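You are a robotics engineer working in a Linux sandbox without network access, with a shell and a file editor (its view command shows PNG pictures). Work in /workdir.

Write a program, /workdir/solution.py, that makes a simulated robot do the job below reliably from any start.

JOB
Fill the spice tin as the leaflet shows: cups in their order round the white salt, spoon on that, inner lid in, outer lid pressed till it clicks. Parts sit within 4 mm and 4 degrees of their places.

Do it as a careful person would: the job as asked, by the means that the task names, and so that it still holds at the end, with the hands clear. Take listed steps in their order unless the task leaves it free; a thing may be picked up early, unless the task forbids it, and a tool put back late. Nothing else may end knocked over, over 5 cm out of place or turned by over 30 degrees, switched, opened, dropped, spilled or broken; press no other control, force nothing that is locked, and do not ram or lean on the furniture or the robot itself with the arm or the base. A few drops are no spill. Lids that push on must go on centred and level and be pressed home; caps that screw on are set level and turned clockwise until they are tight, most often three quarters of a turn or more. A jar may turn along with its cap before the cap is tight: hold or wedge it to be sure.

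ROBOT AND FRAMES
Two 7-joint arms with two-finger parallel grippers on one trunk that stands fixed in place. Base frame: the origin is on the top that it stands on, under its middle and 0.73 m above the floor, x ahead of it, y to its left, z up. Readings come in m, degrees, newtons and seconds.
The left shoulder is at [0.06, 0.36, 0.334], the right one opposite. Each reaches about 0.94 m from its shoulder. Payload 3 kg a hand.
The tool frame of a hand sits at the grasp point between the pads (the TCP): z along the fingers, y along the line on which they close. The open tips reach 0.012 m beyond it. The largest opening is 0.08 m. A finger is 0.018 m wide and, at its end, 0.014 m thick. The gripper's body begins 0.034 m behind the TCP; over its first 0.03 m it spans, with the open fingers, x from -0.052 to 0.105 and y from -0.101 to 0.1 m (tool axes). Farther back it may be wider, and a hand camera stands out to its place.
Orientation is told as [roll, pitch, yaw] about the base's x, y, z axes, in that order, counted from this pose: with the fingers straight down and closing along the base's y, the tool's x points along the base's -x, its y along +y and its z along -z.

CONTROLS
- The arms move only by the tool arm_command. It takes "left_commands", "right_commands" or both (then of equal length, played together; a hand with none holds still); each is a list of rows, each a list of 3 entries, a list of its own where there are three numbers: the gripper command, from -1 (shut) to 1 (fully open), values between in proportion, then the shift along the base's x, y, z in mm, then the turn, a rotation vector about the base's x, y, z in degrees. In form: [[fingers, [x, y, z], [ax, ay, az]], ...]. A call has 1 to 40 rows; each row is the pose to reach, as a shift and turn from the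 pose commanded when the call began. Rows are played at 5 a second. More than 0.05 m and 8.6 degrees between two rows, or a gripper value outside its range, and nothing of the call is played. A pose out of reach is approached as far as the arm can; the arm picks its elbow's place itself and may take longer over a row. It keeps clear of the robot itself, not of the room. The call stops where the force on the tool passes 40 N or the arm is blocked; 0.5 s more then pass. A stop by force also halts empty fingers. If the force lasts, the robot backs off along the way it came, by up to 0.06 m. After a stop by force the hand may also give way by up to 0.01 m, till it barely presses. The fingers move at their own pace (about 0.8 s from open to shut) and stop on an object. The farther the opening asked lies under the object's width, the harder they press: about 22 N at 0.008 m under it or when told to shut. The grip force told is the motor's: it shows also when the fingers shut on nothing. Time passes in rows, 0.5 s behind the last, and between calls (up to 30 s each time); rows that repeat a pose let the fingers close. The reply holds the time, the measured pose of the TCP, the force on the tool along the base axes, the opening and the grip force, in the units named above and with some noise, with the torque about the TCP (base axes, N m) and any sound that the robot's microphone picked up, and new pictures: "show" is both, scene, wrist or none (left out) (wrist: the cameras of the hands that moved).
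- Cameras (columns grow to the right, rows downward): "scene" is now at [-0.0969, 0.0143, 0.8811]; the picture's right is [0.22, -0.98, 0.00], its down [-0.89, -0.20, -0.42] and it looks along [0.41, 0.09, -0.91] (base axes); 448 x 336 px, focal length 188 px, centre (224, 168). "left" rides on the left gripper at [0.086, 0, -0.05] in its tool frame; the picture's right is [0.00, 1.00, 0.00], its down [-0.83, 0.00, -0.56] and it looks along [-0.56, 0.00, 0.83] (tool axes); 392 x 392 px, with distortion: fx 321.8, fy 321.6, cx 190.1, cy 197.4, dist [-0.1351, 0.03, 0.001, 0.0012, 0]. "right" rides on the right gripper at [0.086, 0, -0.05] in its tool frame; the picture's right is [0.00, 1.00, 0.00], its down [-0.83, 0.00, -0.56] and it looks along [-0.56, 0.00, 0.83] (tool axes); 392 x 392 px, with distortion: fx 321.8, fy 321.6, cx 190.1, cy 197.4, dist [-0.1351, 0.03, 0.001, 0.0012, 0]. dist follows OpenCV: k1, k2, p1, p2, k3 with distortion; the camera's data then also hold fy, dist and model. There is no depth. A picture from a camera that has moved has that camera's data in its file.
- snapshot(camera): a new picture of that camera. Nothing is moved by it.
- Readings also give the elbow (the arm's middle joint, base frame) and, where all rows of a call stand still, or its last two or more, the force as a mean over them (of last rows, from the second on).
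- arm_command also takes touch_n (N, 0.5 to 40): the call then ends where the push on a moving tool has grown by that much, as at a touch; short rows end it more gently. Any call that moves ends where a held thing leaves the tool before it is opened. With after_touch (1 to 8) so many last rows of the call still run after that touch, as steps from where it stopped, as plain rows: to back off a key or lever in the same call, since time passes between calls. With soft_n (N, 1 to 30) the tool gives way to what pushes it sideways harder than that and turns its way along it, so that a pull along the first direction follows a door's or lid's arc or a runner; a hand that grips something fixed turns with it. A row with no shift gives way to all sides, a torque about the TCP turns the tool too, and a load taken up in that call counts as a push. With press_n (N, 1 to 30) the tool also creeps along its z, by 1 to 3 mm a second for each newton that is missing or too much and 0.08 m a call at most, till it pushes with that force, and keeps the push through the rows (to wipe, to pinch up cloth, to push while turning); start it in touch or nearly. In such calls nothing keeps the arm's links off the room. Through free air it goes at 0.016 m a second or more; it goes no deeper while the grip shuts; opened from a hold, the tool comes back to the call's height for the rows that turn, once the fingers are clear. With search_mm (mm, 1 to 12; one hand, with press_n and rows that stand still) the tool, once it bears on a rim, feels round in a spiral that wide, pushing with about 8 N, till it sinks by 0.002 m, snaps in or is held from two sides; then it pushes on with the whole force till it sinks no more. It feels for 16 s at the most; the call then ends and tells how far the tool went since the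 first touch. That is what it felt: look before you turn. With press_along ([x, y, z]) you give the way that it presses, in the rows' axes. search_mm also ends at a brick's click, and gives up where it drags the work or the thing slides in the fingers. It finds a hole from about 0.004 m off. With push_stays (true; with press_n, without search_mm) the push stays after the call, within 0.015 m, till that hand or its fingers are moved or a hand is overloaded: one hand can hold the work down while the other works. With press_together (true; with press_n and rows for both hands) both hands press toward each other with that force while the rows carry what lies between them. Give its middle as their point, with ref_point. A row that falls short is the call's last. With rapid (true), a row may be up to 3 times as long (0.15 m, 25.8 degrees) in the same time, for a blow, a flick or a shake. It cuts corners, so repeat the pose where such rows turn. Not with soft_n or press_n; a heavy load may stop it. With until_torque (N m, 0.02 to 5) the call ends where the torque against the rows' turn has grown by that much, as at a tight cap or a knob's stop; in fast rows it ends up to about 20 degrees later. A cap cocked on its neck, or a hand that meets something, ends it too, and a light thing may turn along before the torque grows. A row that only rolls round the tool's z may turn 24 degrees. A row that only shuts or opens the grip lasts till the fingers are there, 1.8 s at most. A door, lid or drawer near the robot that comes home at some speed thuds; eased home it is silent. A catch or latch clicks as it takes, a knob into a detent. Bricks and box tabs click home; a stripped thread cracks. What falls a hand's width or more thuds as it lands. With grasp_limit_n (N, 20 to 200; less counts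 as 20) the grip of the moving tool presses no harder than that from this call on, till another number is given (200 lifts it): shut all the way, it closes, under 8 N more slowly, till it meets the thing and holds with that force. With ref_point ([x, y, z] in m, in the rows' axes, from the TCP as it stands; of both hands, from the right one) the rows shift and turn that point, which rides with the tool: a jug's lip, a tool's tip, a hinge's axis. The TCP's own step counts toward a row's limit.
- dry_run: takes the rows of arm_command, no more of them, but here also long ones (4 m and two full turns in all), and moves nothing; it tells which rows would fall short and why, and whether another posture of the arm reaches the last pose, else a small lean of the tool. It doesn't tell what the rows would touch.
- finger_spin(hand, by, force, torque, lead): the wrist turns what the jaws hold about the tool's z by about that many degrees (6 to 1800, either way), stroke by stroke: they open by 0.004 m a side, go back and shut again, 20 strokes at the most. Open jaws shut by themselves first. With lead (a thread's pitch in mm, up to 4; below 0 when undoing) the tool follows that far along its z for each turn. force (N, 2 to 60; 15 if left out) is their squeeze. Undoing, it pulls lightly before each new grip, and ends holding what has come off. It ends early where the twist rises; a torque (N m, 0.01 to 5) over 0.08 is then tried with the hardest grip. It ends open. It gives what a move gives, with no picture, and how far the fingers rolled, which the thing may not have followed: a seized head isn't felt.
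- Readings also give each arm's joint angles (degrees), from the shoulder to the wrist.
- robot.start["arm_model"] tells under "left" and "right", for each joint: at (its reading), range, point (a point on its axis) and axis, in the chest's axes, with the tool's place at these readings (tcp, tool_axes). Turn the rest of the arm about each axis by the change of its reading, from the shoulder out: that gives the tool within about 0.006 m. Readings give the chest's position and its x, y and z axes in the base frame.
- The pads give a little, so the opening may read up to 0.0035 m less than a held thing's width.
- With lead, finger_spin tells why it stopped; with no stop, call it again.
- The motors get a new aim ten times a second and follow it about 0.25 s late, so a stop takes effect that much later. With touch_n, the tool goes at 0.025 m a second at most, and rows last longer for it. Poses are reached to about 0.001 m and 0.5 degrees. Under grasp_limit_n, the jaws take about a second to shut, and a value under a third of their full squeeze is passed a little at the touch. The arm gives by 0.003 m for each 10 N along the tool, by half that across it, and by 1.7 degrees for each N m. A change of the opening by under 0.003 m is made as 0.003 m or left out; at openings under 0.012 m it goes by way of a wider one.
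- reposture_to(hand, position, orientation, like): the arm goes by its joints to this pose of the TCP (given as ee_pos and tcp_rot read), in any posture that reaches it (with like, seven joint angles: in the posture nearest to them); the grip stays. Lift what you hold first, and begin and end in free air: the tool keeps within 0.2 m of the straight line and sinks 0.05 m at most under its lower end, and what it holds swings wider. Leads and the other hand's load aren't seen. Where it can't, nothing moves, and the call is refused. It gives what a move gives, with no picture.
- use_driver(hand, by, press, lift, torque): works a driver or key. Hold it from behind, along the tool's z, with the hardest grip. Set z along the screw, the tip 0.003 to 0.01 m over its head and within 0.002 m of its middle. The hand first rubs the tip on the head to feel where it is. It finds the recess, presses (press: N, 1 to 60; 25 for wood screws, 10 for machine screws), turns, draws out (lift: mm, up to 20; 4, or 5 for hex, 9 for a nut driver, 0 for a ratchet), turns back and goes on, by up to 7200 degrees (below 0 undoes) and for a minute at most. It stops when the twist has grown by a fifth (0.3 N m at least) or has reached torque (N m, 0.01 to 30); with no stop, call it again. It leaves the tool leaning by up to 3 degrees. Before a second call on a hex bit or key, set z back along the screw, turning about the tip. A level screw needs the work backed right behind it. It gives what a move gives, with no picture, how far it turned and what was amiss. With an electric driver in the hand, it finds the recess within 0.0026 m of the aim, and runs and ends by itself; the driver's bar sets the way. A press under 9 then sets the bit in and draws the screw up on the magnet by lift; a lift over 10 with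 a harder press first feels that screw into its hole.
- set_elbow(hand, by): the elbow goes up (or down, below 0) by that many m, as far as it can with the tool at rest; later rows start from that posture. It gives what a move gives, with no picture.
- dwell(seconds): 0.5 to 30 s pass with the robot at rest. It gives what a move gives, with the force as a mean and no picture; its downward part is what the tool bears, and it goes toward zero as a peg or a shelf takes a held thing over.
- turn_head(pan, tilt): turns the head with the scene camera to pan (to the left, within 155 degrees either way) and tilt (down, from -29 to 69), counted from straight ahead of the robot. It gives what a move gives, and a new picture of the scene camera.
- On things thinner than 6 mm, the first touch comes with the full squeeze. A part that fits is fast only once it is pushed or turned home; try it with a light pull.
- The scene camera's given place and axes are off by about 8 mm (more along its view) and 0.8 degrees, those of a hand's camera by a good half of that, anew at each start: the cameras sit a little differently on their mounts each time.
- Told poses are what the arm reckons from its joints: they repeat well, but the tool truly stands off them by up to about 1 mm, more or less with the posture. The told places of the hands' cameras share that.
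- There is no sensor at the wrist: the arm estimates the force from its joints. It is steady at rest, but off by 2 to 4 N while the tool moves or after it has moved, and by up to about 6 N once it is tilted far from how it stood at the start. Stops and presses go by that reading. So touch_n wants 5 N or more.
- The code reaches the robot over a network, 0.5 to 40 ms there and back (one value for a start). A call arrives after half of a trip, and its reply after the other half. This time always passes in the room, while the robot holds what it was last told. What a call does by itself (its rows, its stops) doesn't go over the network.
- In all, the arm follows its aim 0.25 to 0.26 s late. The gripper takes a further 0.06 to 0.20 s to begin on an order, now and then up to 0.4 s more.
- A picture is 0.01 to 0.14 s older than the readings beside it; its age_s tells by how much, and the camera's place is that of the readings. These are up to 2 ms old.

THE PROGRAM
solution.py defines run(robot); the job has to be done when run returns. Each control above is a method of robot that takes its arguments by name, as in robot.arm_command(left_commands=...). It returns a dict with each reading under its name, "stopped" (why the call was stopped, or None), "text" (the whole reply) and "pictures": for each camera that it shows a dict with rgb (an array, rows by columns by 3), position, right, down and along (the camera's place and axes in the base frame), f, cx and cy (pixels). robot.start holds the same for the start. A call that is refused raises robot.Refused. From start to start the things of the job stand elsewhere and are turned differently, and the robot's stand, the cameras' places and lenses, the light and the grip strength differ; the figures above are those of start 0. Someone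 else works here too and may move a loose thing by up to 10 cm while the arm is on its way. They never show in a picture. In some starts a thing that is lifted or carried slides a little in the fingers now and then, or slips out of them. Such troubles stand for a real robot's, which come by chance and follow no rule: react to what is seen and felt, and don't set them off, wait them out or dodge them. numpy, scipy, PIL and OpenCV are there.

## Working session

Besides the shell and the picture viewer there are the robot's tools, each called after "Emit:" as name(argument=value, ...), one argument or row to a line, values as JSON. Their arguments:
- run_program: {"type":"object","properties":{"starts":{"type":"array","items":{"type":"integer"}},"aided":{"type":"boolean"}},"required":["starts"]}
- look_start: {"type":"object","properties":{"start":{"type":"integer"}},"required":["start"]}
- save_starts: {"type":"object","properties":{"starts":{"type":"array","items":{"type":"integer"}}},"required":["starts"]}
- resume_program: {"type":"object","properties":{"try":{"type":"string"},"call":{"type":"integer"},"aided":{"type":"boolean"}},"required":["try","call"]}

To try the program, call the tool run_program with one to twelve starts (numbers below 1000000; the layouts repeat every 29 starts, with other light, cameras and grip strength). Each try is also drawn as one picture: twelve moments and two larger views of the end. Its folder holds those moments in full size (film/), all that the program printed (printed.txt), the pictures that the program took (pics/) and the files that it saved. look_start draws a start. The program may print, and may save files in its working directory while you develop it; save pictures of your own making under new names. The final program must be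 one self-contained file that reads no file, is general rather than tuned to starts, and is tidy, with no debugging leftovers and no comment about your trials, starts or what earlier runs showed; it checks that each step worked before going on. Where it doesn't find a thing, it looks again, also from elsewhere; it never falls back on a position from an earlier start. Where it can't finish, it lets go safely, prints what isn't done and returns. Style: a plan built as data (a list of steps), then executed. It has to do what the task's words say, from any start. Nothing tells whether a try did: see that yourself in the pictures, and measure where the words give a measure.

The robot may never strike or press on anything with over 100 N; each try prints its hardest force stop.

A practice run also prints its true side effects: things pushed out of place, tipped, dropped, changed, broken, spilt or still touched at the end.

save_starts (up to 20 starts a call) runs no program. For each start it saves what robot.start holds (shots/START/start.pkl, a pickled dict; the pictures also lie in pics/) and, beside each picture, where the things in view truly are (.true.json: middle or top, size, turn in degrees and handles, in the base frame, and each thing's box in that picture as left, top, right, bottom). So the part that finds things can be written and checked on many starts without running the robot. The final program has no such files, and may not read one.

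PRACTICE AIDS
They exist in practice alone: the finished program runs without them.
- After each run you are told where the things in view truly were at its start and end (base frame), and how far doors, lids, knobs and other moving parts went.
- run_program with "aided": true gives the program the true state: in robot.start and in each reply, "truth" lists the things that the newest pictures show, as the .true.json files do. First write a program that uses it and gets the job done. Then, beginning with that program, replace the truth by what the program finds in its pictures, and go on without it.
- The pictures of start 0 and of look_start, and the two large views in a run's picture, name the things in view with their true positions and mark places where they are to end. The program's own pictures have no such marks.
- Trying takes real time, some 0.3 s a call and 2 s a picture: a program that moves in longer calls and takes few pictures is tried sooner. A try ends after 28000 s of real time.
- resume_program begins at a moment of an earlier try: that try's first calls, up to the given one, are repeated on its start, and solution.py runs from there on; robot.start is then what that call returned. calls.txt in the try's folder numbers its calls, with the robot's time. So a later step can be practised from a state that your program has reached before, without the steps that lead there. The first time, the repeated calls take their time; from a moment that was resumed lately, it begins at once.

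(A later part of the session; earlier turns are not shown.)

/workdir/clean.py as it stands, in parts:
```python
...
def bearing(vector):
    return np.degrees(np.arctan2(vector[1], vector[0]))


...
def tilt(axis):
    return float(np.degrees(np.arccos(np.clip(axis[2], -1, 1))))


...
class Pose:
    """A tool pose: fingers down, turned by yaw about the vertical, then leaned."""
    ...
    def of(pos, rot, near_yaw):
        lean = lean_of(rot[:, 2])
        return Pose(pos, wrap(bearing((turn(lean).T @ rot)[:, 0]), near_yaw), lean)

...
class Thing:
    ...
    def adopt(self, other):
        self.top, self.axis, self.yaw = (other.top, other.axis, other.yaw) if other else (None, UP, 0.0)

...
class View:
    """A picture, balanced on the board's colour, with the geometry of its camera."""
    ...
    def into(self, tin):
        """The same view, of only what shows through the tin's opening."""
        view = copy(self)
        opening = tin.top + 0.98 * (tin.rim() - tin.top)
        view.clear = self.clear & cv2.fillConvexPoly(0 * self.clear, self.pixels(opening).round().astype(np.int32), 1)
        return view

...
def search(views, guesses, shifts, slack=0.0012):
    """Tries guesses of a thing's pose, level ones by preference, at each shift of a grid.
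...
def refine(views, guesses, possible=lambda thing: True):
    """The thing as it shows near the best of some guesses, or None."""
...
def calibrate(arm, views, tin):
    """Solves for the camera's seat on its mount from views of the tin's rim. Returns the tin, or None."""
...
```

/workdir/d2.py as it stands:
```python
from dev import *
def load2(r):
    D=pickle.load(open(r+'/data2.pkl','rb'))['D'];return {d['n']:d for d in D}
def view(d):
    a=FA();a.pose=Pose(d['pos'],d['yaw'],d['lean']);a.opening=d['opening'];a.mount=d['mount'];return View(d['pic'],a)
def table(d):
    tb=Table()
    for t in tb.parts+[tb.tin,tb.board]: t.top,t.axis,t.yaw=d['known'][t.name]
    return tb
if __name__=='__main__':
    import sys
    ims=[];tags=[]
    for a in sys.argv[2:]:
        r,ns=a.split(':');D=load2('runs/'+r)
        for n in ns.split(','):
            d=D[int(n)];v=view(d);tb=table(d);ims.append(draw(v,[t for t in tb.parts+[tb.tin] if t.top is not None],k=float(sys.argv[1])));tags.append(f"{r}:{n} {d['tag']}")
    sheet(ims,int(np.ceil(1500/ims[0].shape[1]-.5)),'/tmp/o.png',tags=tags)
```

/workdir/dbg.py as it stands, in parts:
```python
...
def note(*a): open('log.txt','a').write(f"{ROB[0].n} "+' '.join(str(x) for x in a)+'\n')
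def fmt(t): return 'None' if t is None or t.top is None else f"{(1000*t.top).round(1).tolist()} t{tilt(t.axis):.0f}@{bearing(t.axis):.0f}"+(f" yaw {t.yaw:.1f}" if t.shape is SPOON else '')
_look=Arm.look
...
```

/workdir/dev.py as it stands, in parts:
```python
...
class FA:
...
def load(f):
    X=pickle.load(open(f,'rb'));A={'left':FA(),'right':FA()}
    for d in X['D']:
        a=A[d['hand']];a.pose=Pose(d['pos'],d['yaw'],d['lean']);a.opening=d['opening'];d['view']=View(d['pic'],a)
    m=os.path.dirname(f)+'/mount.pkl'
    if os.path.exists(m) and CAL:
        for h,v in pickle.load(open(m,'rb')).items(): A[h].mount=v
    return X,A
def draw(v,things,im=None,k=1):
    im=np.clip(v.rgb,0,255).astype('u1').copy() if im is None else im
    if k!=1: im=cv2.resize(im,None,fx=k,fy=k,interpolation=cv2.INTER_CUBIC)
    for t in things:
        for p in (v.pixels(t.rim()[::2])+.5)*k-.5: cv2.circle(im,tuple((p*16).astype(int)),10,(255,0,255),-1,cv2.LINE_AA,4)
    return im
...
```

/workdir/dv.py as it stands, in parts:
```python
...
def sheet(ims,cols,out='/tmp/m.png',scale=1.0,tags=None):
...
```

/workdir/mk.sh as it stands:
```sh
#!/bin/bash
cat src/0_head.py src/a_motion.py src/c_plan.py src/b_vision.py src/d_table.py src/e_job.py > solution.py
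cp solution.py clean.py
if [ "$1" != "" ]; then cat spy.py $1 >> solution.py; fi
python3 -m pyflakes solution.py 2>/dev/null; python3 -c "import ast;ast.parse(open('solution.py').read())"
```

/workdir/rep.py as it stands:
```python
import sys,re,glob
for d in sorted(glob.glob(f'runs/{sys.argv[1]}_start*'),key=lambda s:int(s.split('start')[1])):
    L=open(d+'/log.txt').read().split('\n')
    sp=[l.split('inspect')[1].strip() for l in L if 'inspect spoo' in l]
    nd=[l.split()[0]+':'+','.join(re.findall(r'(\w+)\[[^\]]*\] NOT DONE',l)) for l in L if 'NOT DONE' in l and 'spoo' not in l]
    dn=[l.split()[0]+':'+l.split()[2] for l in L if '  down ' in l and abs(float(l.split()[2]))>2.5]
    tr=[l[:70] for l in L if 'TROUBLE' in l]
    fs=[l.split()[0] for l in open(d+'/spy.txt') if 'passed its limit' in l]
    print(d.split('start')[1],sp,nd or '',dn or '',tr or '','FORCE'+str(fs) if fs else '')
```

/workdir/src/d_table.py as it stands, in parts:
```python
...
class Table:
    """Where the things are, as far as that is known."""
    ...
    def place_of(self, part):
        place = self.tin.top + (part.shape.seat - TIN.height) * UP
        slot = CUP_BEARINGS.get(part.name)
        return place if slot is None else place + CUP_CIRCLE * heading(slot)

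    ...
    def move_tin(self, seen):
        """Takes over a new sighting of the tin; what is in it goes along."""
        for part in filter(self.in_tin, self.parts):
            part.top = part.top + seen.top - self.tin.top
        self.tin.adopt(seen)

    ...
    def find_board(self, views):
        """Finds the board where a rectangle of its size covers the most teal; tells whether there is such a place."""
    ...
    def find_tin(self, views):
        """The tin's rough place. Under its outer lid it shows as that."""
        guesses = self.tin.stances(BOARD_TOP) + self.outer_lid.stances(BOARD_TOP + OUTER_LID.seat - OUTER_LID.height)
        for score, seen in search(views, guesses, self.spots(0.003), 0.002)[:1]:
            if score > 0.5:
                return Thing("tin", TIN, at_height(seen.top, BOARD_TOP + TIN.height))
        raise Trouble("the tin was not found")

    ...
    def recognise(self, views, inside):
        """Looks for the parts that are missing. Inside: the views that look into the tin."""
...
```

View /tmp/o.png

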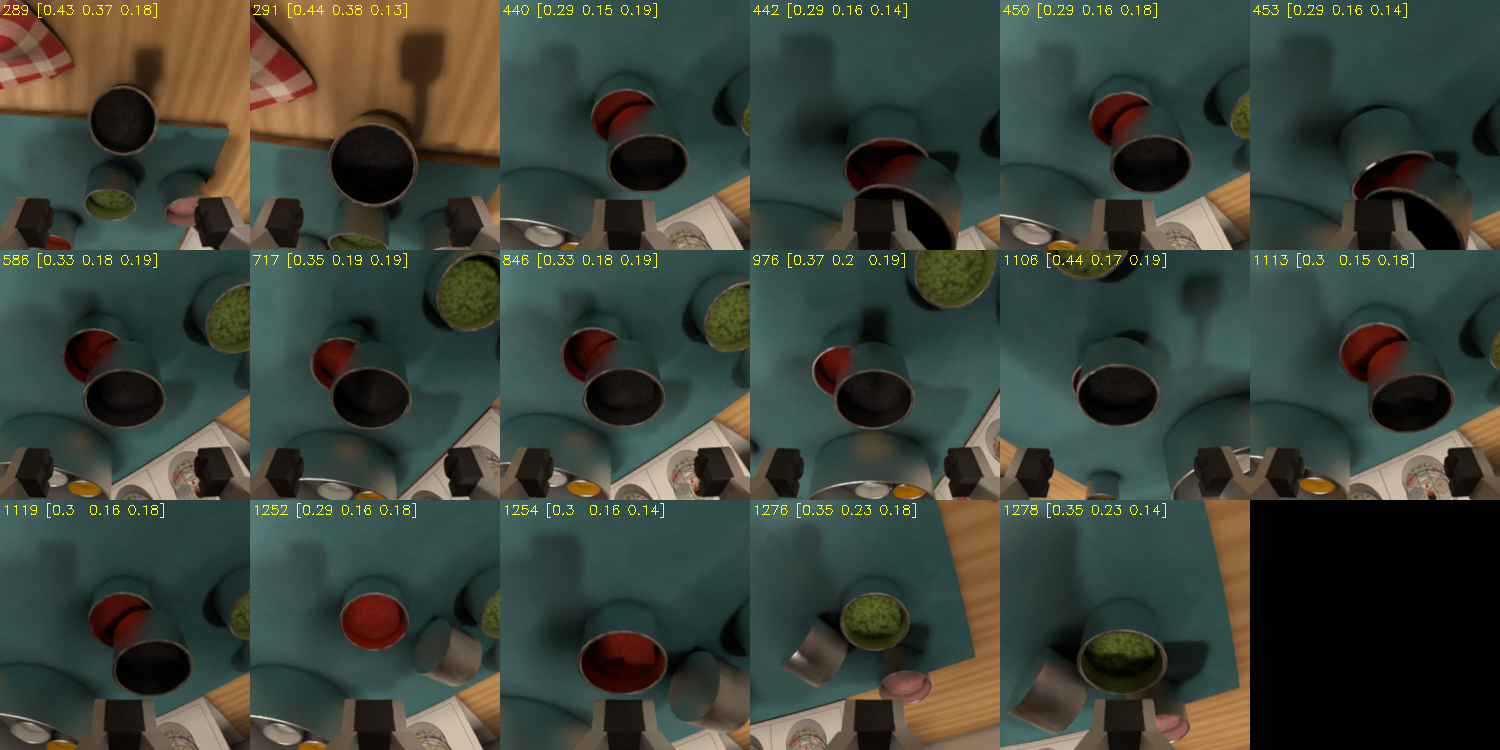

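```bash
cd /workdir; python3 - <<'E'
import glob,re,cv2,numpy as np,json
fs=sorted(glob.glob('runs/060_start134/pics/*_left.png'),key=lambda f:int(re.findall(r'(\d+)_left',f)[0]))[-12:]
ims=[]
for f in fs:
    im=cv2.resize(cv2.imread(f),(375,375));cv2.putText(im,f[-12:],(2,14),0,0.45,(0,255,255),1);ims.append(im)
cv2.imwrite('/tmp/o.png',np.vstack([np.hstack(ims[i:i+4]) for i in range(0,12,4)]))
E
```

```text
(no output)
```

View /tmp/o.png

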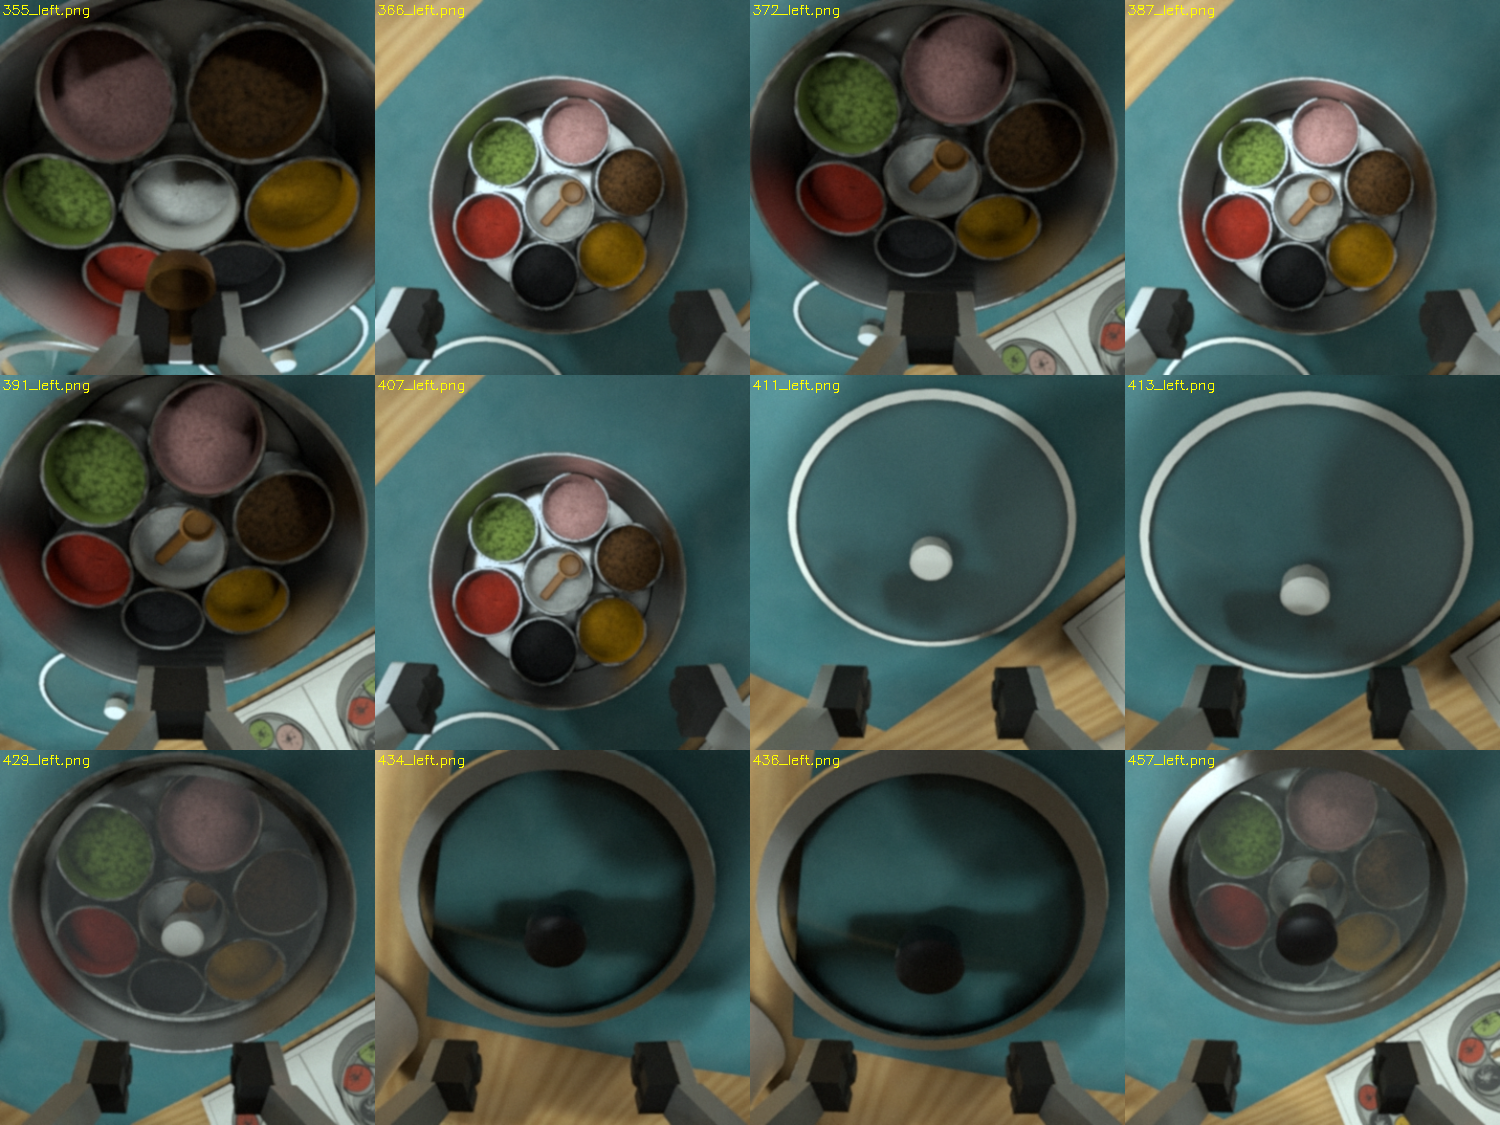

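```bash
cd /workdir; ./mk.sh dbg.py; grep -n "" runs/060_start134/calls.txt | sed -n 305,345p | tr '\n' ';'; echo; sed -n 245,300p runs/060_start136/calls.txt | tr '\n' ';'
```

```text
305:305 489.4 s arm_command;306:306 489.4 s dry_run;307:307 493.9 s arm_command;308:308 493.9 s snapshot;309:309 496.5 s arm_command;310:310 496.5 s snapshot;311:311 501.4 s arm_command;312:312 503.1 s arm_command;313:313 503.8 s arm_command;314:314 503.8 s dry_run;315:315 505.1 s arm_command;316:316 508.9 s arm_command;317:317 508.9 s snapshot;318:318 509.6 s arm_command;319:319 516.0 s arm_command;320:320 518.4 s arm_command;321:321 520.1 s arm_command;322:322 520.8 s arm_command;323:323 522.1 s arm_command;324:324 522.1 s dry_run;325:325 523.4 s arm_command;326:326 523.4 s dry_run;327:327 527.1 s arm_command;328:328 527.1 s snapshot;329:329 530.0 s arm_command;330:330 531.2 s reposture_to;331:331 531.2 s dry_run;332:332 532.9 s arm_command;333:333 532.9 s snapshot;334:334 535.5 s arm_command;335:335 540.2 s arm_command;336:336 541.9 s arm_command;337:337 542.6 s arm_command;338:338 543.4 s arm_command;339:339 544.3 s arm_command;340:340 546.2 s arm_command;341:341 547.7 s arm_command;342:342 548.4 s arm_command;343:343 549.8 s arm_command;344:344 549.8 s dry_run;345:345 551.1 s arm_command;
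245 386.1 s dry_run;246 387.4 s arm_command;247 387.4 s dry_run;248 391.5 s arm_command;249 391.5 s snapshot;250 395.9 s arm_command;251 397.1 s reposture_to;252 397.1 s dry_run;253 401.1 s arm_command;254 401.1 s snapshot;255 403.7 s arm_command;256 403.7 s snapshot;257 408.6 s arm_command;258 410.3 s arm_command;259 411.0 s arm_command;260 411.0 s dry_run;261 412.4 s arm_command;262 416.3 s arm_command;263 416.9 s arm_command;264 419.8 s arm_command;265 421.7 s arm_command;266 427.8 s arm_command;267 428.6 s arm_command;268 430.5 s arm_command;269 430.6 s dry_run;270 432.4 s arm_command;271 432.5 s dry_run;272 433.6 s arm_command;273 434.8 s reposture_to;274 434.8 s dry_run;275 444.2 s arm_command;276 444.2 s snapshot;277 444.2 s dry_run;278 446.3 s arm_command;279 446.3 s snapshot;280 446.4 s dry_run;281 448.8 s arm_command;282 448.8 s snapshot;283 448.8 s dry_run;284 451.3 s arm_command;285 451.3 s snapshot;286 451.3 s dry_run;287 456.2 s arm_command;288 456.2 s snapshot;289 456.2 s dry_run;290 459.0 s arm_command;291 459.0 s snapshot;292 463.3 s arm_command;293 463.3 s dry_run;294 467.4 s arm_command;295 467.4 s snapshot;296 467.5 s dry_run;297 470.1 s arm_command;298 470.1 s snapshot;299 470.1 s dry_run;300 474.0 s arm_command;
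```

Emit:
run_program(
  starts=[134],
)

```text
start 134: the program ran to its end; ended at 708 s after 432 calls; force stops 0; side effects: none; picture: runs/061_start134/film.png
truly, at the start (base frame, m): spice tin middle [0.335, 0.064, 0.047], turned -91.0 degrees; salt cup middle [0.425, 0.425, 0.031], turned -92.0 degrees; turmeric cup middle [0.16, 0.056, 0.031], turned 145.0 degrees; nigella cup middle [0.328, 0.409, 0.031], turned 76.0 degrees; chilli cup middle [0.468, 0.109, 0.031], turned 0.0 degrees; fennel cup middle [0.52, 0.366, 0.031], turned 130.0 degrees; rock salt cup middle [0.256, 0.26, 0.031], turned -119.0 degrees; cumin cup middle [0.176, 0.299, 0.031], turned -73.0 degrees; inner lid middle [0.428, -0.131, 0.023], turned -91.0 degrees; glass-topped lid middle [0.217, -0.201, 0.031], turned -167.0 degrees; red towel middle [0.271, 0.578, 0.025], its own corners [[0.364, 0.506, 0.001], [0.257, 0.598, 0.001], [0.221, 0.512, 0.001], [0.352, 0.622, 0.001]], 21% lying open
truly, at the end (base frame, m): spice tin middle [0.336, 0.063, 0.047], turned -91.0 degrees; salt cup middle [0.338, 0.062, 0.035], turned -148.0 degrees; turmeric cup middle [0.393, 0.064, 0.035], turned 158.0 degrees; nigella cup middle [0.364, 0.015, 0.035], turned 50.0 degrees; chilli cup middle [0.309, 0.015, 0.035], turned -118.0 degrees; fennel cup middle [0.281, 0.064, 0.035], turned 129.0 degrees; rock salt cup middle [0.308, 0.113, 0.035], turned -153.0 degrees; cumin cup middle [0.364, 0.112, 0.035], turned 124.0 degrees; spice spoon middle [0.337, 0.065, 0.041], turned -90.0 degrees; inner lid middle [0.336, 0.064, 0.065], turned -85.0 degrees; glass-topped lid middle [0.336, 0.063, 0.091], turned -140.0 degrees; red towel middle [0.271, 0.578,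 0.025], its own corners [[0.364, 0.506, 0.001], [0.257, 0.598, 0.001], [0.221, 0.512, 0.001], [0.352, 0.622, 0.001]], 21% lying open
Trouble: the turmeric is not where it was
The tin is filled and closed.
```

```bash
cd /workdir; grep -n -A40 "TAKE spoon" runs/061_start134/log.txt | cut -c1-220 | head -50; cat runs/060_start134/pics/366_left.json | head -c 900; for r in 056 057 059; do python3 rep.py $r | cut -c1-50 >/dev/null; done; grep -h "inspect" runs/05[679]*/log.txt | grep -o "spoo.*" | head -70 | tr '\n' ';'
```

```text
83:339 TAKE spoon left yaw -1 lean 34 size (0.038, 0.047)
84-341   sight spoon [247.9, 391.0, 30.0] t0@0 yaw 89.0 [-1.7 -0.3  0. ]
85-343   sight spoon [247.3, 390.6, 30.0] t0@0 yaw 88.3 [-0.6 -0.4  0. ]
86-351   down -0.1 o 0.0427
87-357   sight spoon [417.4, 361.7, 22.0] t0@0 yaw 90.4 [-0.3  0.4  0. ]
88:359 TAKE spoon left yaw -90 lean 0 size (0.004, 0.0095)
89-361   sight spoon [418.0, 362.6, 22.0] t0@0 yaw 90.4 [0.5 0.9 0. ]
90-363   sight spoon [417.8, 362.4, 22.0] t0@0 yaw 90.2 [-0.2 -0.3  0. ]
91-370   slide -0.5
92-373   down -0.3 o 0.007
93-381   inspect salt[ 1.1 -1.1] turm[-0.3 -0. ] nige[-0.4  0.9] chil[0.6 0.7] fenn[1.3 0.3] rock[ 0.5 -0. ] cumi[-0.5 -0.8] spoo[1.4 2.1]89.2
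94-383 TAKE inner lid left yaw -53 lean 0 size (0.017, 0.025)
95-385   sight inner lid [428.4, -129.7, 33.0] t0@0 [-0.9 -0.   0. ]
96-387   sight inner lid [428.2, -130.0, 33.0] t0@0 [-0.2 -0.3  0. ]
97-396   down -0.0 o 0.021
98-402   sight inner lid [336.7, 66.8, 75.0] t0@0 [0.6 2.6 0. ]
99-404 TAKE outer lid left yaw -74 lean 0 size (0.025, 0.035)
100-406   sight outer lid [218.2, -200.5, 49.0] t0@0 [-0.4  0.3  0. ]
101-408   sight outer lid [218.1, -200.4, 49.0] t0@0 [-0.1  0.1  0. ]
102-417   down 0.4 o 0.0315
103-431   sight outer lid [336.6, 64.3, 110.0] t0@0 [0.5 0.1 0. ]
104-432 cpu 79
{"position": [0.3304, 0.0707, 0.2807], "right": [0.7338, 0.6793, 0.0014], "down": [0.6793, -0.7338, 0.0086], "along": [0.0069, -0.0054, -1.0], "f": 321.8, "cx": 190.1, "cy": 197.4, "fy": 321.6, "dist": [-0.1351, 0.03, 0.001, 0.0012, 0], "model": "radial", "age_s": 0.029}spoo[-2.5  3.7]90.5 NOT DONE;spoo[-0.5  2. ]90.0;spoo[-0.2  1. ]88.9;spoo[0.3 1.5]89.5;spoo[0.7 2.5]88.7;spoo[2.1 4.2]90.4 NOT DONE;spoo[2.  1.9]89.6;spoo[0.4 2.9]89.9;spoo[-1.   2.5]88.2;spoo[-1.4  1. ]87.4;spoo[-1.4  2.3]89.0;spoo[1.8 1.1]88.1;spoo[1.5 2.9]90.1 NOT DONE;spoo[2.1 1.3]90.1;spoo[-0.6  5.1]90.4 NOT DONE;spoo[0.6 2.4]89.1;spoo[0.9 2.9]89.6 NOT DONE;spoo[0.6 1.9]90.3;spoo[0.9 2.1]89.0;spoo[-1.3  1.9]86.3 NOT DONE;spoo[-0.1  2.3]90.2;spoo[1.4 1.4]90.5;spoo[-0.6  1.5]89.6;spoo[-0.9  0.8]90.0;spoo[2.3 1.7]91.1;spoo[-1.6  0.8]89.4;spoo[0.4 2.6]89.5;spoo[-0.8  1.6]90.1;spoo[-0.6  1.7]89.5;spoo[0.8 2.7]90.0;spoo[-0.5  2.3]90.7;spoo[0.  1.9]89.1;spoo[0.3 0.5]90.5;spoo[-0.2  2.7]90.0;spoo[0.7 3.3]89.3 NOT DONE;spoo[0.4 1.7]90.2;spoo[1.7 2.7]90.9 NOT DONE;spoo[0.9 1.1]89.8;spoo[0.3 1.8]89.9;spoo[0.1 2.1]90.2;spoo[2.2 3.3]94.0 NOT DONE;spoo[0.4 3. ]88.8;spoo[1.1 1.5]90.2;spoo[ 2.8 -4.7]91.9 NOT DONE;spoo[1.1 0.5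]87.8;
```

```bash
cd /workdir; cat dev.py | head -40; cat > v35.py <<'E'
from d2 import *
import json
D=load2('runs/061_start134');d=D[381]
for n in (366,387,407):
    j=json.load(open(f'runs/060_start134/pics/{n}_left.json'));j['rgb']=cv2.imread(f'runs/060_start134/pics/{n}_left.png')[...,::-1]
    e=dict(d);e['pic']=j;v=view(e);tb=table(d)
    seen=refine([v],[tb.tin]);tb.move_tin(seen)
    for p in tb.cups+[tb.spoon]: p.adopt(None)
    tb.recognise([], [v.into(seen)])
    print(n,[(p.name[:4],(1000*(p.top-tb.place_of(p))).round(1).tolist()) for p in (tb.salt,tb.spoon)],tb.spoon.yaw)
    cv2.imwrite(f'/tmp/s{n}.png',cv2.resize(j['rgb'][160:270,140:250,::-1],(495,495),interpolation=cv2.INTER_CUBIC))
cv2.imwrite('/tmp/o.png',np.hstack([cv2.imread(f'/tmp/s{n}.png') for n in (366,387,407)]))
E
python3 v35.py
```

```text
import pickle;exec(open('src/0_head.py').read());exec(open('src/a_motion.py').read());exec(open('src/b_vision.py').read());exec(open('src/c_plan.py').read());exec(open('src/d_table.py').read())
from dv import sheet
np.set_printoptions(precision=2,suppress=True,linewidth=160)
class FA:
    def __init__(s): s.mount=np.zeros(6)
def load(f):
    X=pickle.load(open(f,'rb'));A={'left':FA(),'right':FA()}
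    for d in X['D']:
        a=A[d['hand']];a.pose=Pose(d['pos'],d['yaw'],d['lean']);a.opening=d['opening'];d['view']=View(d['pic'],a)
    m=os.path.dirname(f)+'/mount.pkl'
    if os.path.exists(m) and CAL:
        for h,v in pickle.load(open(m,'rb')).items(): A[h].mount=v
    return X,A
def draw(v,things,im=None,k=1):
    im=np.clip(v.rgb,0,255).astype('u1').copy() if im is None else im
    if k!=1: im=cv2.resize(im,None,fx=k,fy=k,interpolation=cv2.INTER_CUBIC)
    for t in things:
        for p in (v.pixels(t.rim()[::2])+.5)*k-.5: cv2.circle(im,tuple((p*16).astype(int)),10,(255,0,255),-1,cv2.LINE_AA,4)
    return im
SH={'tin':TIN,'spoon':SPOON,'inner lid':INNER_LID,'outer lid':OUTER_LID}
NAMES={'tin':'spice tin','spoon':'spice spoon','inner lid':'inner lid','outer lid':'glass-topped lid'}
def true(T,name,board=None):
    t=T.get(NAMES.get(name,name+' cup'))
    if not t: return None
    c=np.array(t['centre']);ax=UP;sh=SH.get(name,CUP)
    if t['tilt']>3 and board is not None: ax=turn(lean_towards(180 if c[0]<0.175 else 90*np.sign(c[1]-board[1]),t['tilt']))@UP
    th=Thing(name,sh,c+ax*sh.height/2,ax,t['yaw']+180 if name=='spoon' else 0);th.tilt=t['tilt'];return th
import glob,os,time
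RUNS=[os.path.dirname(p) for p in sorted(glob.glob('runs/02[2-9]_start*/data.pkl')+glob.glob('runs/03*_start*/data.pkl')) if '026_start40' not in p and '023' not in p and '024' not in p]
def T0(X):
    s=[d for d in X['D'] if d['tag']=='survey'][:6];return s,s[-1]['truth']
EPS=0.004;CAL=True
366 [('salt', [1.5, -1.0, 0.0]), ('spoo', [2.7, 2.0, 0.0])] 89.9551295584011
387 [('salt', [4.2, -2.0, 0.0]), ('spoo', [1.5, 2.0, 0.0])] 89.85910684478472
407 [('salt', [-0.2, -0.0, 0.0]), ('spoo', [0.6, 3.1, 0.0])] 92.87544021509294
```

View /tmp/o.png

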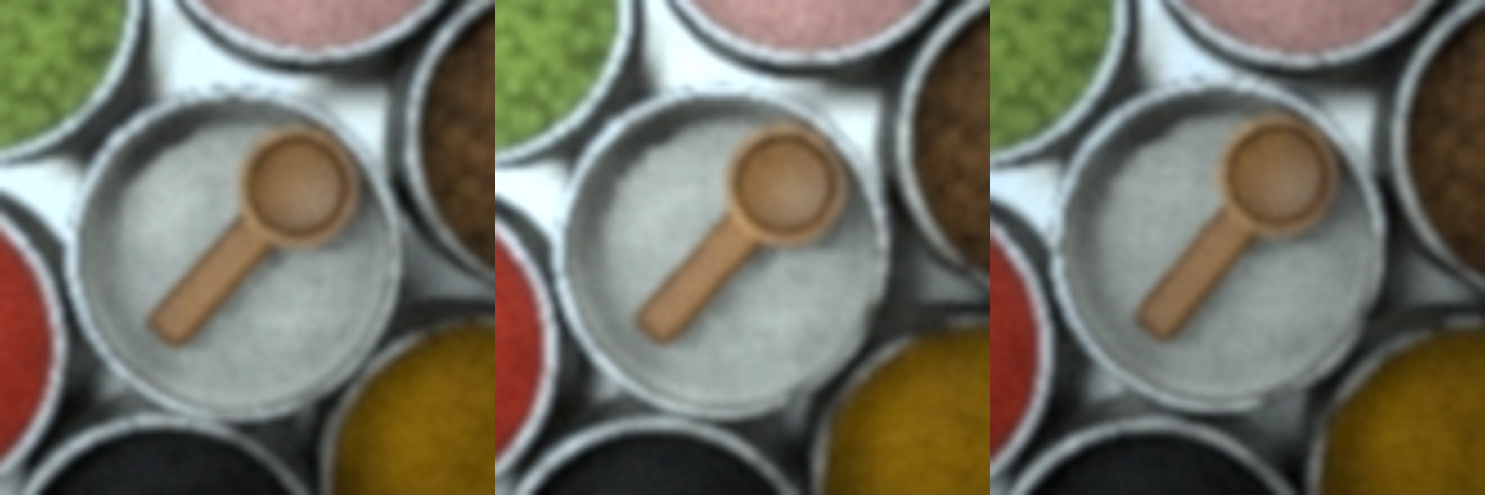

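```bash
cd /workdir; ls runs/*/log.txt | wc -l; grep -c "" /dev/null; grep -H -B4 "not in the fingers" runs/0[3-6]*/log.txt | grep -E "TAKE|not in the" | sed 's/runs\///;s/\/log.txt//' | cut -c1-110 | tail -60; python3 - <<'E'
import glob,re,numpy as np
J=[]
for f in sorted(glob.glob('runs/04[4-8]*/log.txt')+glob.glob('runs/05[1679]*/log.txt')):
    xs=[(l.split()[0],np.array([float(x) for x in re.search(r'salt\[([^\]]*)\]',l).group(1).split()]),'spoo' in l) for l in open(f) if 'inspect salt' in l]
    if len(xs)<5: continue
    m=np.median([x[1] for x in xs],0)
    for n,x,s in xs:
        J.append((np.linalg.norm(x-m),s))
        if np.linalg.norm(x-m)>2: print(f[5:-8],n,x,m,s)
J=np.array(J);print(len(J),np.percentile(J[:,0],[50,90,99]))
E
```

```text
132
0
059_start130-281 TAKE spoon left yaw 0 lean 34 size (0.038, 0.047)
059_start130:294 TROUBLE the spoon is not in the fingers
044_start67 193 [ 3.6 -0.5] [0.  0.4] False
044_start67 238 [4.3 0.6] [0.  0.4] False
051_start94 242 [-0.9  0. ] [1.1 0.1] True
057_start109 383 [-0.1 -0.8] [-0.2  2.3] True
057_start112 114 [1.3 0.9] [-0.4 -0.3] False
059_start132 508 [ 2.7 -2.8] [1.8 0.5] True
490 [0.2        1.05154594 2.01111878]
```

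```bash
cd /workdir; grep -H "TROUBLE" runs/0[3-6]*/log.txt | sed 's/.*TROUBLE //' | sed -E 's/the (salt|turmeric|nigella|chilli|fennel|rock salt|cumin)/the CUP/' | cut -c1-70| sort | uniq -c | sort -rn; grep -H "not in the fingers" runs/*/printed.txt | sed 's/runs\///;s/\/printed.txt//' | cut -c1-110; grep TROUBLE runs/059_start12[16]/log.txt
```

```text
     35 the tin was not found
     30 the left arm did not get through: the pose is out of reach
     28 the CUP is not where it was
     12 the CUP is out of reach
     10 the hand did not get to the spoon
     10 the CUP lies otherwise than it seemed
      7 the hand did not get to the CUP
      5 the inner lid does not go down into its place
      3 the tin's rim was not seen well enough
      3 the tin has moved
      3 the left arm did not get through: stopped in row 4 (left hand): the he
      1 the spoon is out of reach
      1 the spoon is not in the fingers
      1 the spoon does not go down into its place
      1 the right arm did not get through: the pose is out of reach
      1 the right arm did not get through: stopped in row 3 (right hand): the 
      1 the right arm did not get through: stopped in row 10 (right hand): the
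      1 the outer lid is not where it was
      1 the left arm did not get through: stopped in row 9 (left hand): the he
      1 the left arm did not get through: stopped in row 20 (left hand): the h
      1 the inner lid is not where it was
      1 the CUP is not to be seen in the tin
019_start20:Trouble: the inner lid is not in the fingers
019_start20:Trouble: the inner lid is not in the fingers
019_start20:Trouble: the inner lid is not in the fingers
019_start20:Trouble: the inner lid is not in the fingers
019_start3:Trouble: the inner lid is not in the fingers
019_start3:Trouble: the inner lid is not in the fingers
019_start3:Trouble: the inner lid is not in the fingers
019_start3:Trouble: the inner lid is not in the fingers
028_start21:Trouble: the salt is not in the fingers
059_start130:Trouble: the spoon is not in the fingers
060_start136:Trouble: the nigella is not in the fingers
runs/059_start121/log.txt:72 TROUBLE the salt is not where it was
runs/059_start121/log.txt:198 TROUBLE the left arm did not get through: stopped in row 4 (left hand): the held thing left the tool; the commanded pose is now the measured one
runs/059_start121/log.txt:465 TROUBLE the left arm did not get through: stopped in row 4 (left hand): the held thing left the tool; the commanded pose is now the measured one
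runs/059_start126/log.txt:375 TROUBLE the right arm did not get through: stopped in row 3 (right hand): the held thing left the tool; the commanded pose is now the measured one
```

```bash
cd /workdir; python3 - <<'E'
import glob,re,json
C=[l.split() for l in open('runs/060_start136/calls.txt')]
sn=[c for c in C if c[3]=='snapshot']
fs=sorted([f for f in glob.glob('runs/060_start136/pics/*.json') if '000_' not in f],key=lambda f:int(re.findall(r'/(\d+)_[a-z]+.json',f)[0]))
print(len(sn),len(fs))
for c,f in list(zip(sn,fs))[40:85]: print(c[0],c[1],f.split('/')[-1][:-5],json.load(open(f))['position'])
E
```

```text
361 361
170 257.8 199_left [0.3464, 0.2016, 0.4129]
173 259.8 202_left [0.3462, 0.0711, 0.4134]
176 261.8 205_left [0.3462, -0.0589, 0.4135]
179 266.6 209_left [0.3601, -0.037, 0.3696]
182 268.6 212_left [0.2769, -0.0523, 0.3699]
186 275.6 216_left [0.4546, -0.0258, 0.232]
189 278.2 219_left [0.4249, -0.0509, 0.3132]
192 281.0 223_left [0.3912, -0.0775, 0.2266]
195 282.6 226_left [0.3552, -0.0796, 0.3136]
198 285.2 229_left [0.3799, -0.1212, 0.2803]
201 288.2 232_left [0.3195, -0.1048, 0.2512]
204 293.7 235_left [0.4029, -0.0911, 0.2815]
208 326.5 240_left [0.0586, 0.0218, 0.1819]
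210 328.9 242_left [0.0517, 0.0142, 0.135]
224 349.5 257_left [0.1986, 0.0496, 0.2078]
229 356.6 262_left [0.1904, 0.1171, 0.185]
231 359.3 264_left [0.1915, 0.1174, 0.1401]
238 371.2 272_left [0.3785, -0.0974, 0.1861]
249 391.5 284_left [0.4031, -0.0911, 0.2811]
254 401.1 289_left [0.4296, 0.37, 0.1806]
256 403.7 291_left [0.4378, 0.3775, 0.133]
276 444.2 313_left [0.366, 0.2795, 0.3834]
279 446.3 316_left [0.3661, 0.1496, 0.3833]
282 448.8 319_left [0.3657, 0.0186, 0.3832]
285 451.3 322_left [0.3661, -0.1107, 0.3834]
288 456.2 326_left [0.3802, -0.0902, 0.3406]
291 459.0 329_left [0.2973, -0.1048, 0.3399]
295 467.4 333_left [0.4538, -0.0266, 0.2321]
298 470.1 336_left [0.4256, -0.052, 0.3143]
301 474.1 339_left [0.3906, -0.0774, 0.2273]
304 476.9 342_left [0.3546, -0.0802, 0.3137]
307 480.1 345_left [0.3792, -0.1211, 0.2806]
310 483.1 349_left [0.3189, -0.1052, 0.2517]
313 489.4 352_left [0.4022, -0.0907, 0.281]
316 514.2 356_left [0.3962, 0.2295, 0.4232]
319 517.5 359_left [0.3961, 0.0996, 0.4241]
322 520.1 362_left [0.3959, -0.0311, 0.424]
325 522.9 365_left [0.3955, -0.1611, 0.4236]
328 527.7 368_left [0.4106, -0.1397, 0.3807]
331 530.2 371_left [0.3265, -0.1552, 0.3807]
335 538.2 376_left [0.4529, -0.0278, 0.232]
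338 540.9 379_left [0.4237, -0.0523, 0.3139]
341 545.0 382_left [0.3888, -0.0782, 0.2272]
344 547.1 385_left [0.3531, -0.0804, 0.313]
347 550.3 388_left [0.3776, -0.1227, 0.2798]
```

```bash
cd /workdir; cat > ro.py <<'E'
from d2 import *
import json
def pv(r,n,arm):
    j=json.load(open(f'runs/{r}/pics/{n:03d}_left.json'));j['rgb']=cv2.imread(f'runs/{r}/pics/{n:03d}_left.png')[...,::-1]
    # tool pose from camera
    cam=np.array([j['right'],j['down'],j['along']]).T
    ct=np.array([[0,1,0],[-.83,0,-.56],[-.56,0,.83]]).T;ct/=np.linalg.norm(ct,axis=0)
    axes=cam@ct.T;u,_,vt=np.linalg.svd(axes);axes=u@vt
    pos=np.array(j['position'])-axes@[.086,0,-.05]
    arm.pose=Pose.of(pos,axes*[-1,1,-1],0);arm.opening=0.08
    return View(j,arm)
def fmt(t): return 'None' if t is None or t.top is None else f"{(1000*t.top).round(1).tolist()} t{tilt(t.axis):.0f}@{bearing(t.axis):.0f}"
def nums(r): return sorted(int(f.split('/')[-1].split('_')[0]) for f in glob.glob(f'runs/{r}/pics/*_left.json'))
def survey(r,first,board,arm=None,tb=None):
    N=nums(r);i=N.index(first);N=N[i:i+13];arm=arm or FA();tb=tb or Table();tb.board.top=np.array(board)
    V=[pv(r,n,arm) for n in N]
    tb.find_board(V[:6]);tin=tb.find_tin(V[:6]);tb.tin.adopt(calibrate(arm,V[6:12],tin));tb.find_board(V[:6])
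    return tb,V,arm
if __name__=='__main__':
    r='060_start136';N=nums(r);print(N[38:44])
    for first in (N[N.index(199)-1],313,356):
        tb,V,arm=survey(r,first,[.347,-.118,.012]);tb.recognise(V[:6],[V[12].into(tb.tin)])
        print(first,fmt(tb.tin),fmt(tb.board));[print('  ',p.name,fmt(p)) for p in tb.parts]
        if first<300: sheet([draw(v,[p for p in tb.parts if p.top is not None]) for v in V[:4]+[pv(r,n,arm) for n in (257,262,264,313)]],4,'/tmp/o.png')
E
python3 ro.py
```

```text
[187, 196, 199, 202, 205, 209]
196 [407.8, -97.3, 82.0] t0@0 [349.4, -119.4, 12.0] t0@0
   salt [408.9, -97.9, 54.0] t0@0
   turmeric [138.5, 18.2, 44.5] t18@179
   nigella [434.2, 290.9, 42.4] t11@83
   chilli [352.9, 98.5, 50.0] t0@0
   fennel [426.0, 192.8, 50.0] t0@0
   rock salt [510.4, 187.0, 50.0] t0@0
   cumin [204.5, -71.0, 50.0] t0@0
   spoon [252.2, 206.9, 30.0] t0@0
   inner lid [437.8, -313.1, 33.0] t0@0
   outer lid [259.5, -405.6, 49.0] t0@0
313 [407.6, -97.1, 82.0] t0@0 [351.1, -126.0, 12.0] t0@0
   salt [408.7, -98.6, 54.0] t0@0
   turmeric [464.4, -99.0, 54.0] t0@0
   nigella None
   chilli [351.8, 96.3, 50.0] t0@0
   fennel None
   rock salt None
   cumin [202.9, -72.4, 50.0] t0@0
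   spoon [250.8, 204.8, 30.0] t0@0
   inner lid [434.7, -312.9, 33.0] t0@0
   outer lid [255.6, -403.8, 49.0] t0@0
356 [408.0, -97.0, 82.0] t0@0 [351.7, -118.5, 12.0] t0@0
   salt None
   turmeric None
   nigella None
   chilli [352.7, 99.5, 50.0] t0@0
   fennel [425.1, 194.7, 50.0] t0@0
   rock salt None
   cumin [205.3, -70.4, 50.0] t0@0
   spoon [252.1, 206.8, 30.0] t0@0
   inner lid [438.5, -311.7, 33.0] t0@0
   outer lid [261.4, -405.0, 49.0] t0@0
```

View /tmp/o.png

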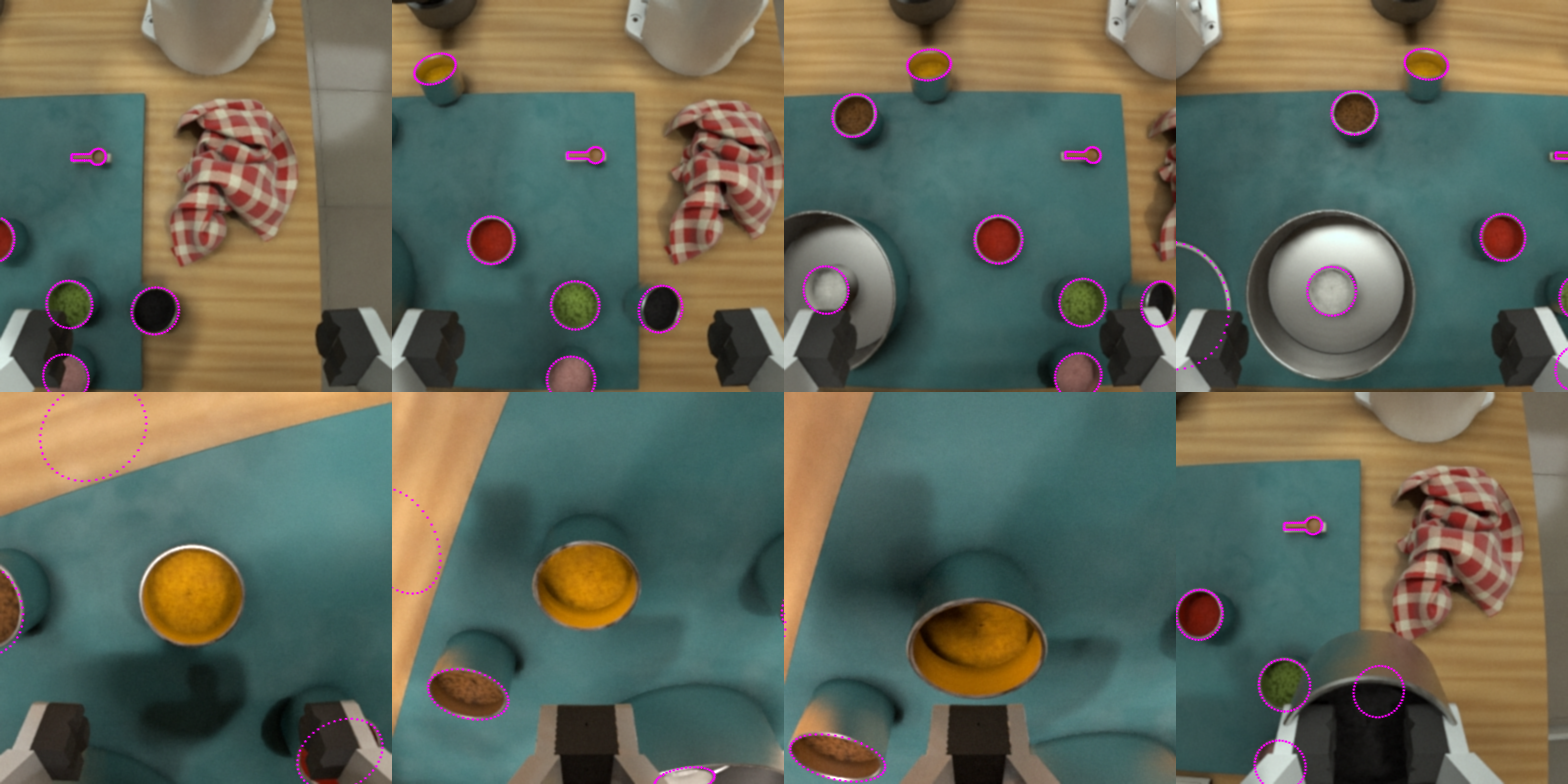

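```bash
cd /workdir; sed -n 208,226p runs/060_start136/calls.txt | tr '\n' ';'; cat > solution.py <<'E'
def run(robot):
    print(robot.start["text"][:900])
    r=robot.snapshot(camera="left")
E
```

```text
208 326.5 s snapshot;209 328.9 s arm_command;210 328.9 s snapshot;211 333.8 s arm_command;212 335.3 s arm_command;213 336.0 s arm_command;214 336.0 s dry_run;215 337.3 s arm_command;216 339.5 s arm_command;217 342.6 s arm_command;218 344.6 s arm_command;219 346.1 s arm_command;220 346.8 s arm_command;221 348.2 s arm_command;222 348.2 s dry_run;223 349.5 s arm_command;224 349.5 s snapshot;225 353.1 s arm_command;226 354.3 s reposture_to;
```

Emit:
resume_program(
  try="060_start136",
  call=259,
)

```text
start 136: the program ran to its end; ended at 412 s after 1 calls; force stops 0; side effects: db nigella is still touched; picture: runs/062_start136/film.png
truly, at the start (base frame, m): spice tin middle [0.408, -0.097, 0.047], turned -2.0 degrees; salt cup middle [0.149, 0.172, 0.028], turned -79.0 degrees; turmeric cup middle [0.145, 0.018, 0.027], turned 150.0 degrees; nigella cup middle [0.432, 0.284, 0.027], turned -66.0 degrees; chilli cup middle [0.352, 0.099, 0.031], turned 54.0 degrees; fennel cup middle [0.425, 0.193, 0.031], turned -103.0 degrees; rock salt cup middle [0.509, 0.188, 0.031], turned 146.0 degrees; cumin cup middle [0.204, -0.071, 0.031], turned -41.0 degrees; spice spoon middle [0.25, 0.208, 0.025], turned -91.0 degrees; inner lid middle [0.438, -0.311, 0.023], turned -91.0 degrees; glass-topped lid middle [0.26, -0.402, 0.031], turned -91.0 degrees; spice tin leaflet middle [0.646, -0.12, 0.133], turned -90.0 degrees; red towel middle [0.271, 0.378, 0.025], its own corners [[0.364, 0.306, 0.001], [0.257, 0.398, 0.001], [0.221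, 0.312, 0.001], [0.351, 0.423, 0.001]], 21% lying open; teal styling board middle [0.347, -0.118, 0.006], turned -91.0 degrees
truly, at the end (base frame, m): spice tin middle [0.408, -0.097, 0.047], turned -2.0 degrees; salt cup middle [0.409, -0.097, 0.035], turned -49.0 degrees; turmeric cup middle [0.465, -0.097, 0.035], turned -161.0 degrees; nigella cup middle [0.432, 0.284, 0.027], turned -66.0 degrees; chilli cup middle [0.352, 0.099, 0.031], turned 54.0 degrees; fennel cup middle [0.425, 0.193, 0.031], turned -103.0 degrees; rock salt cup middle [0.509, 0.188, 0.031], turned 146.0 degrees; cumin cup middle [0.204, -0.071, 0.031], turned -41.0 degrees; spice spoon middle [0.25, 0.208, 0.025], turned -91.0 degrees; inner lid middle [0.438, -0.311, 0.023], turned -91.0 degrees; glass-topped lid middle [0.26, -0.402, 0.031], turned -91.0 degrees; red towel middle [0.271, 0.378, 0.025], its own corners [[0.364, 0.306, 0.001], [0.257, 0.398, 0.001], [0.221, 0.312, 0.001], [0.351, 0.423, 0.001]], 21% lying open; teal styling board middle [0.347, -0.118, 0.006], turned -91.0 degrees
time: 412.3
left_ee_pos: [0.4327, 0.2925, 0.0437]
left_tcp_rot: [-1.3, -0.3, -86.2]
left_force: [-0.3, 0.2, -0.8]
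left_mean force: [-0.25, 0.32, -0.78]
left_ft_torque: [-0.03, 0.05, -0.07]
left_opening: 0.0532
left_grip_force: 32.0
left_joint angles: [17.5, 14.3, -5.0, 157.2, 10.9, 10.0, -84.3]
left_elbow: [0.2119, 0.3192, 0.6199]
right_ee_pos: [0.6198, -0.5468, 0.2897]
right_tcp_rot: [0.0, 0.0, 0.0]
right_force: [-0.6, 0.4, -0.2]
right_mean force: [-0.41, 0.33, -0.18]
right_ft_torque: [-0.01, -0.01, 0.3]
right_opening: 0.08
right_grip_force: 0.2
right_joint angles: [-9.0, 9.6, -9.8, 112.9, 1.9, 57.7, -19.8]
right_elbow: [0.1889, -0.3952, 0.6321]
left joints allow a turn about the tool's z of: [180.0, -240.0]
chest position: [-0.0, 0.0001, 0.3341]
chest axes: [[1.0, 0.0, 0.0], [0.0, 1.0, 0.0], [0.0, 0.0, 1.0]]
head pan, tilt: [-10.3, 65.6]
```

Emit:
resume_program(
  try="060_start136",
  call=263,
)

```text
start 136: the program ran to its end; ended at 421 s after 1 calls; force stops 0; side effects: db nigella is still touched; picture: runs/063_start136/film.png
truly, at the start (base frame, m): spice tin middle [0.408, -0.097, 0.047], turned -2.0 degrees; salt cup middle [0.149, 0.172, 0.028], turned -79.0 degrees; turmeric cup middle [0.145, 0.018, 0.027], turned 150.0 degrees; nigella cup middle [0.432, 0.284, 0.027], turned -66.0 degrees; chilli cup middle [0.352, 0.099, 0.031], turned 54.0 degrees; fennel cup middle [0.425, 0.193, 0.031], turned -103.0 degrees; rock salt cup middle [0.509, 0.188, 0.031], turned 146.0 degrees; cumin cup middle [0.204, -0.071, 0.031], turned -41.0 degrees; spice spoon middle [0.25, 0.208, 0.025], turned -91.0 degrees; inner lid middle [0.438, -0.311, 0.023], turned -91.0 degrees; glass-topped lid middle [0.26, -0.402, 0.031], turned -91.0 degrees; spice tin leaflet middle [0.646, -0.12, 0.133], turned -90.0 degrees; red towel middle [0.271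, 0.378, 0.025], its own corners [[0.364, 0.306, 0.001], [0.257, 0.398, 0.001], [0.221, 0.312, 0.001], [0.351, 0.423, 0.001]], 21% lying open; teal styling board middle [0.347, -0.118, 0.006], turned -91.0 degrees
truly, at the end (base frame, m): spice tin middle [0.408, -0.097, 0.047], turned -2.0 degrees; salt cup middle [0.409, -0.097, 0.035], turned -49.0 degrees; turmeric cup middle [0.465, -0.097, 0.035], turned -161.0 degrees; nigella cup middle [0.231, 0.038, 0.035], turned -88.0 degrees; chilli cup middle [0.352, 0.099, 0.031], turned 54.0 degrees; cumin cup middle [0.204, -0.071, 0.031], turned -41.0 degrees; inner lid middle [0.438, -0.311, 0.023], turned -91.0 degrees; glass-topped lid middle [0.26, -0.402, 0.031], turned -91.0 degrees; teal styling board middle [0.347, -0.118, 0.006], turned -91.0 degrees; red towel middle [0.271, 0.378, 0.025], its own corners [[0.364, 0.306, 0.001], [0.257, 0.398, 0.001], [0.221, 0.312, 0.001], [0.351, 0.423, 0.001]], 21% lying open; spice tin leaflet middle [0.646, -0.12, 0.133], turned -90.0 degrees
time: 420.7
left_ee_pos: [0.2317, 0.039, 0.0536]
left_tcp_rot: [-0.7, 22.0, -106.5]
left_force: [0.3, -0.6, -2.0]
left_ft_torque: [0.11, -0.1, 0.02]
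left_opening: 0.0532
left_grip_force: 31.9
left_joint angles: [49.7, 14.5, 14.3, 148.8, -29.5, 38.0, -15.5]
left_elbow: [0.146, 0.2269, 0.62]
right_ee_pos: [0.6196, -0.5465, 0.2896]
right_tcp_rot: [0.0, 0.0, 0.0]
right_force: [-0.4, 0.8, -0.4]
right_ft_torque: [-0.05, -0.04, 0.3]
right_opening: 0.08
right_grip_force: 0.1
right_joint angles: [-9.0, 9.6, -9.8, 112.9, 1.9, 57.7, -19.8]
right_elbow: [0.1888, -0.3949, 0.632]
left joints allow a turn about the tool's z of: [210.0, -140.0]
chest position: [-0.0, 0.0001, 0.3341]
chest axes: [[1.0, 0.0, 0.0], [0.0, 1.0, 0.0], [0.0, 0.0, 1.0]]
head pan, tilt: [-10.3, 65.6]
```

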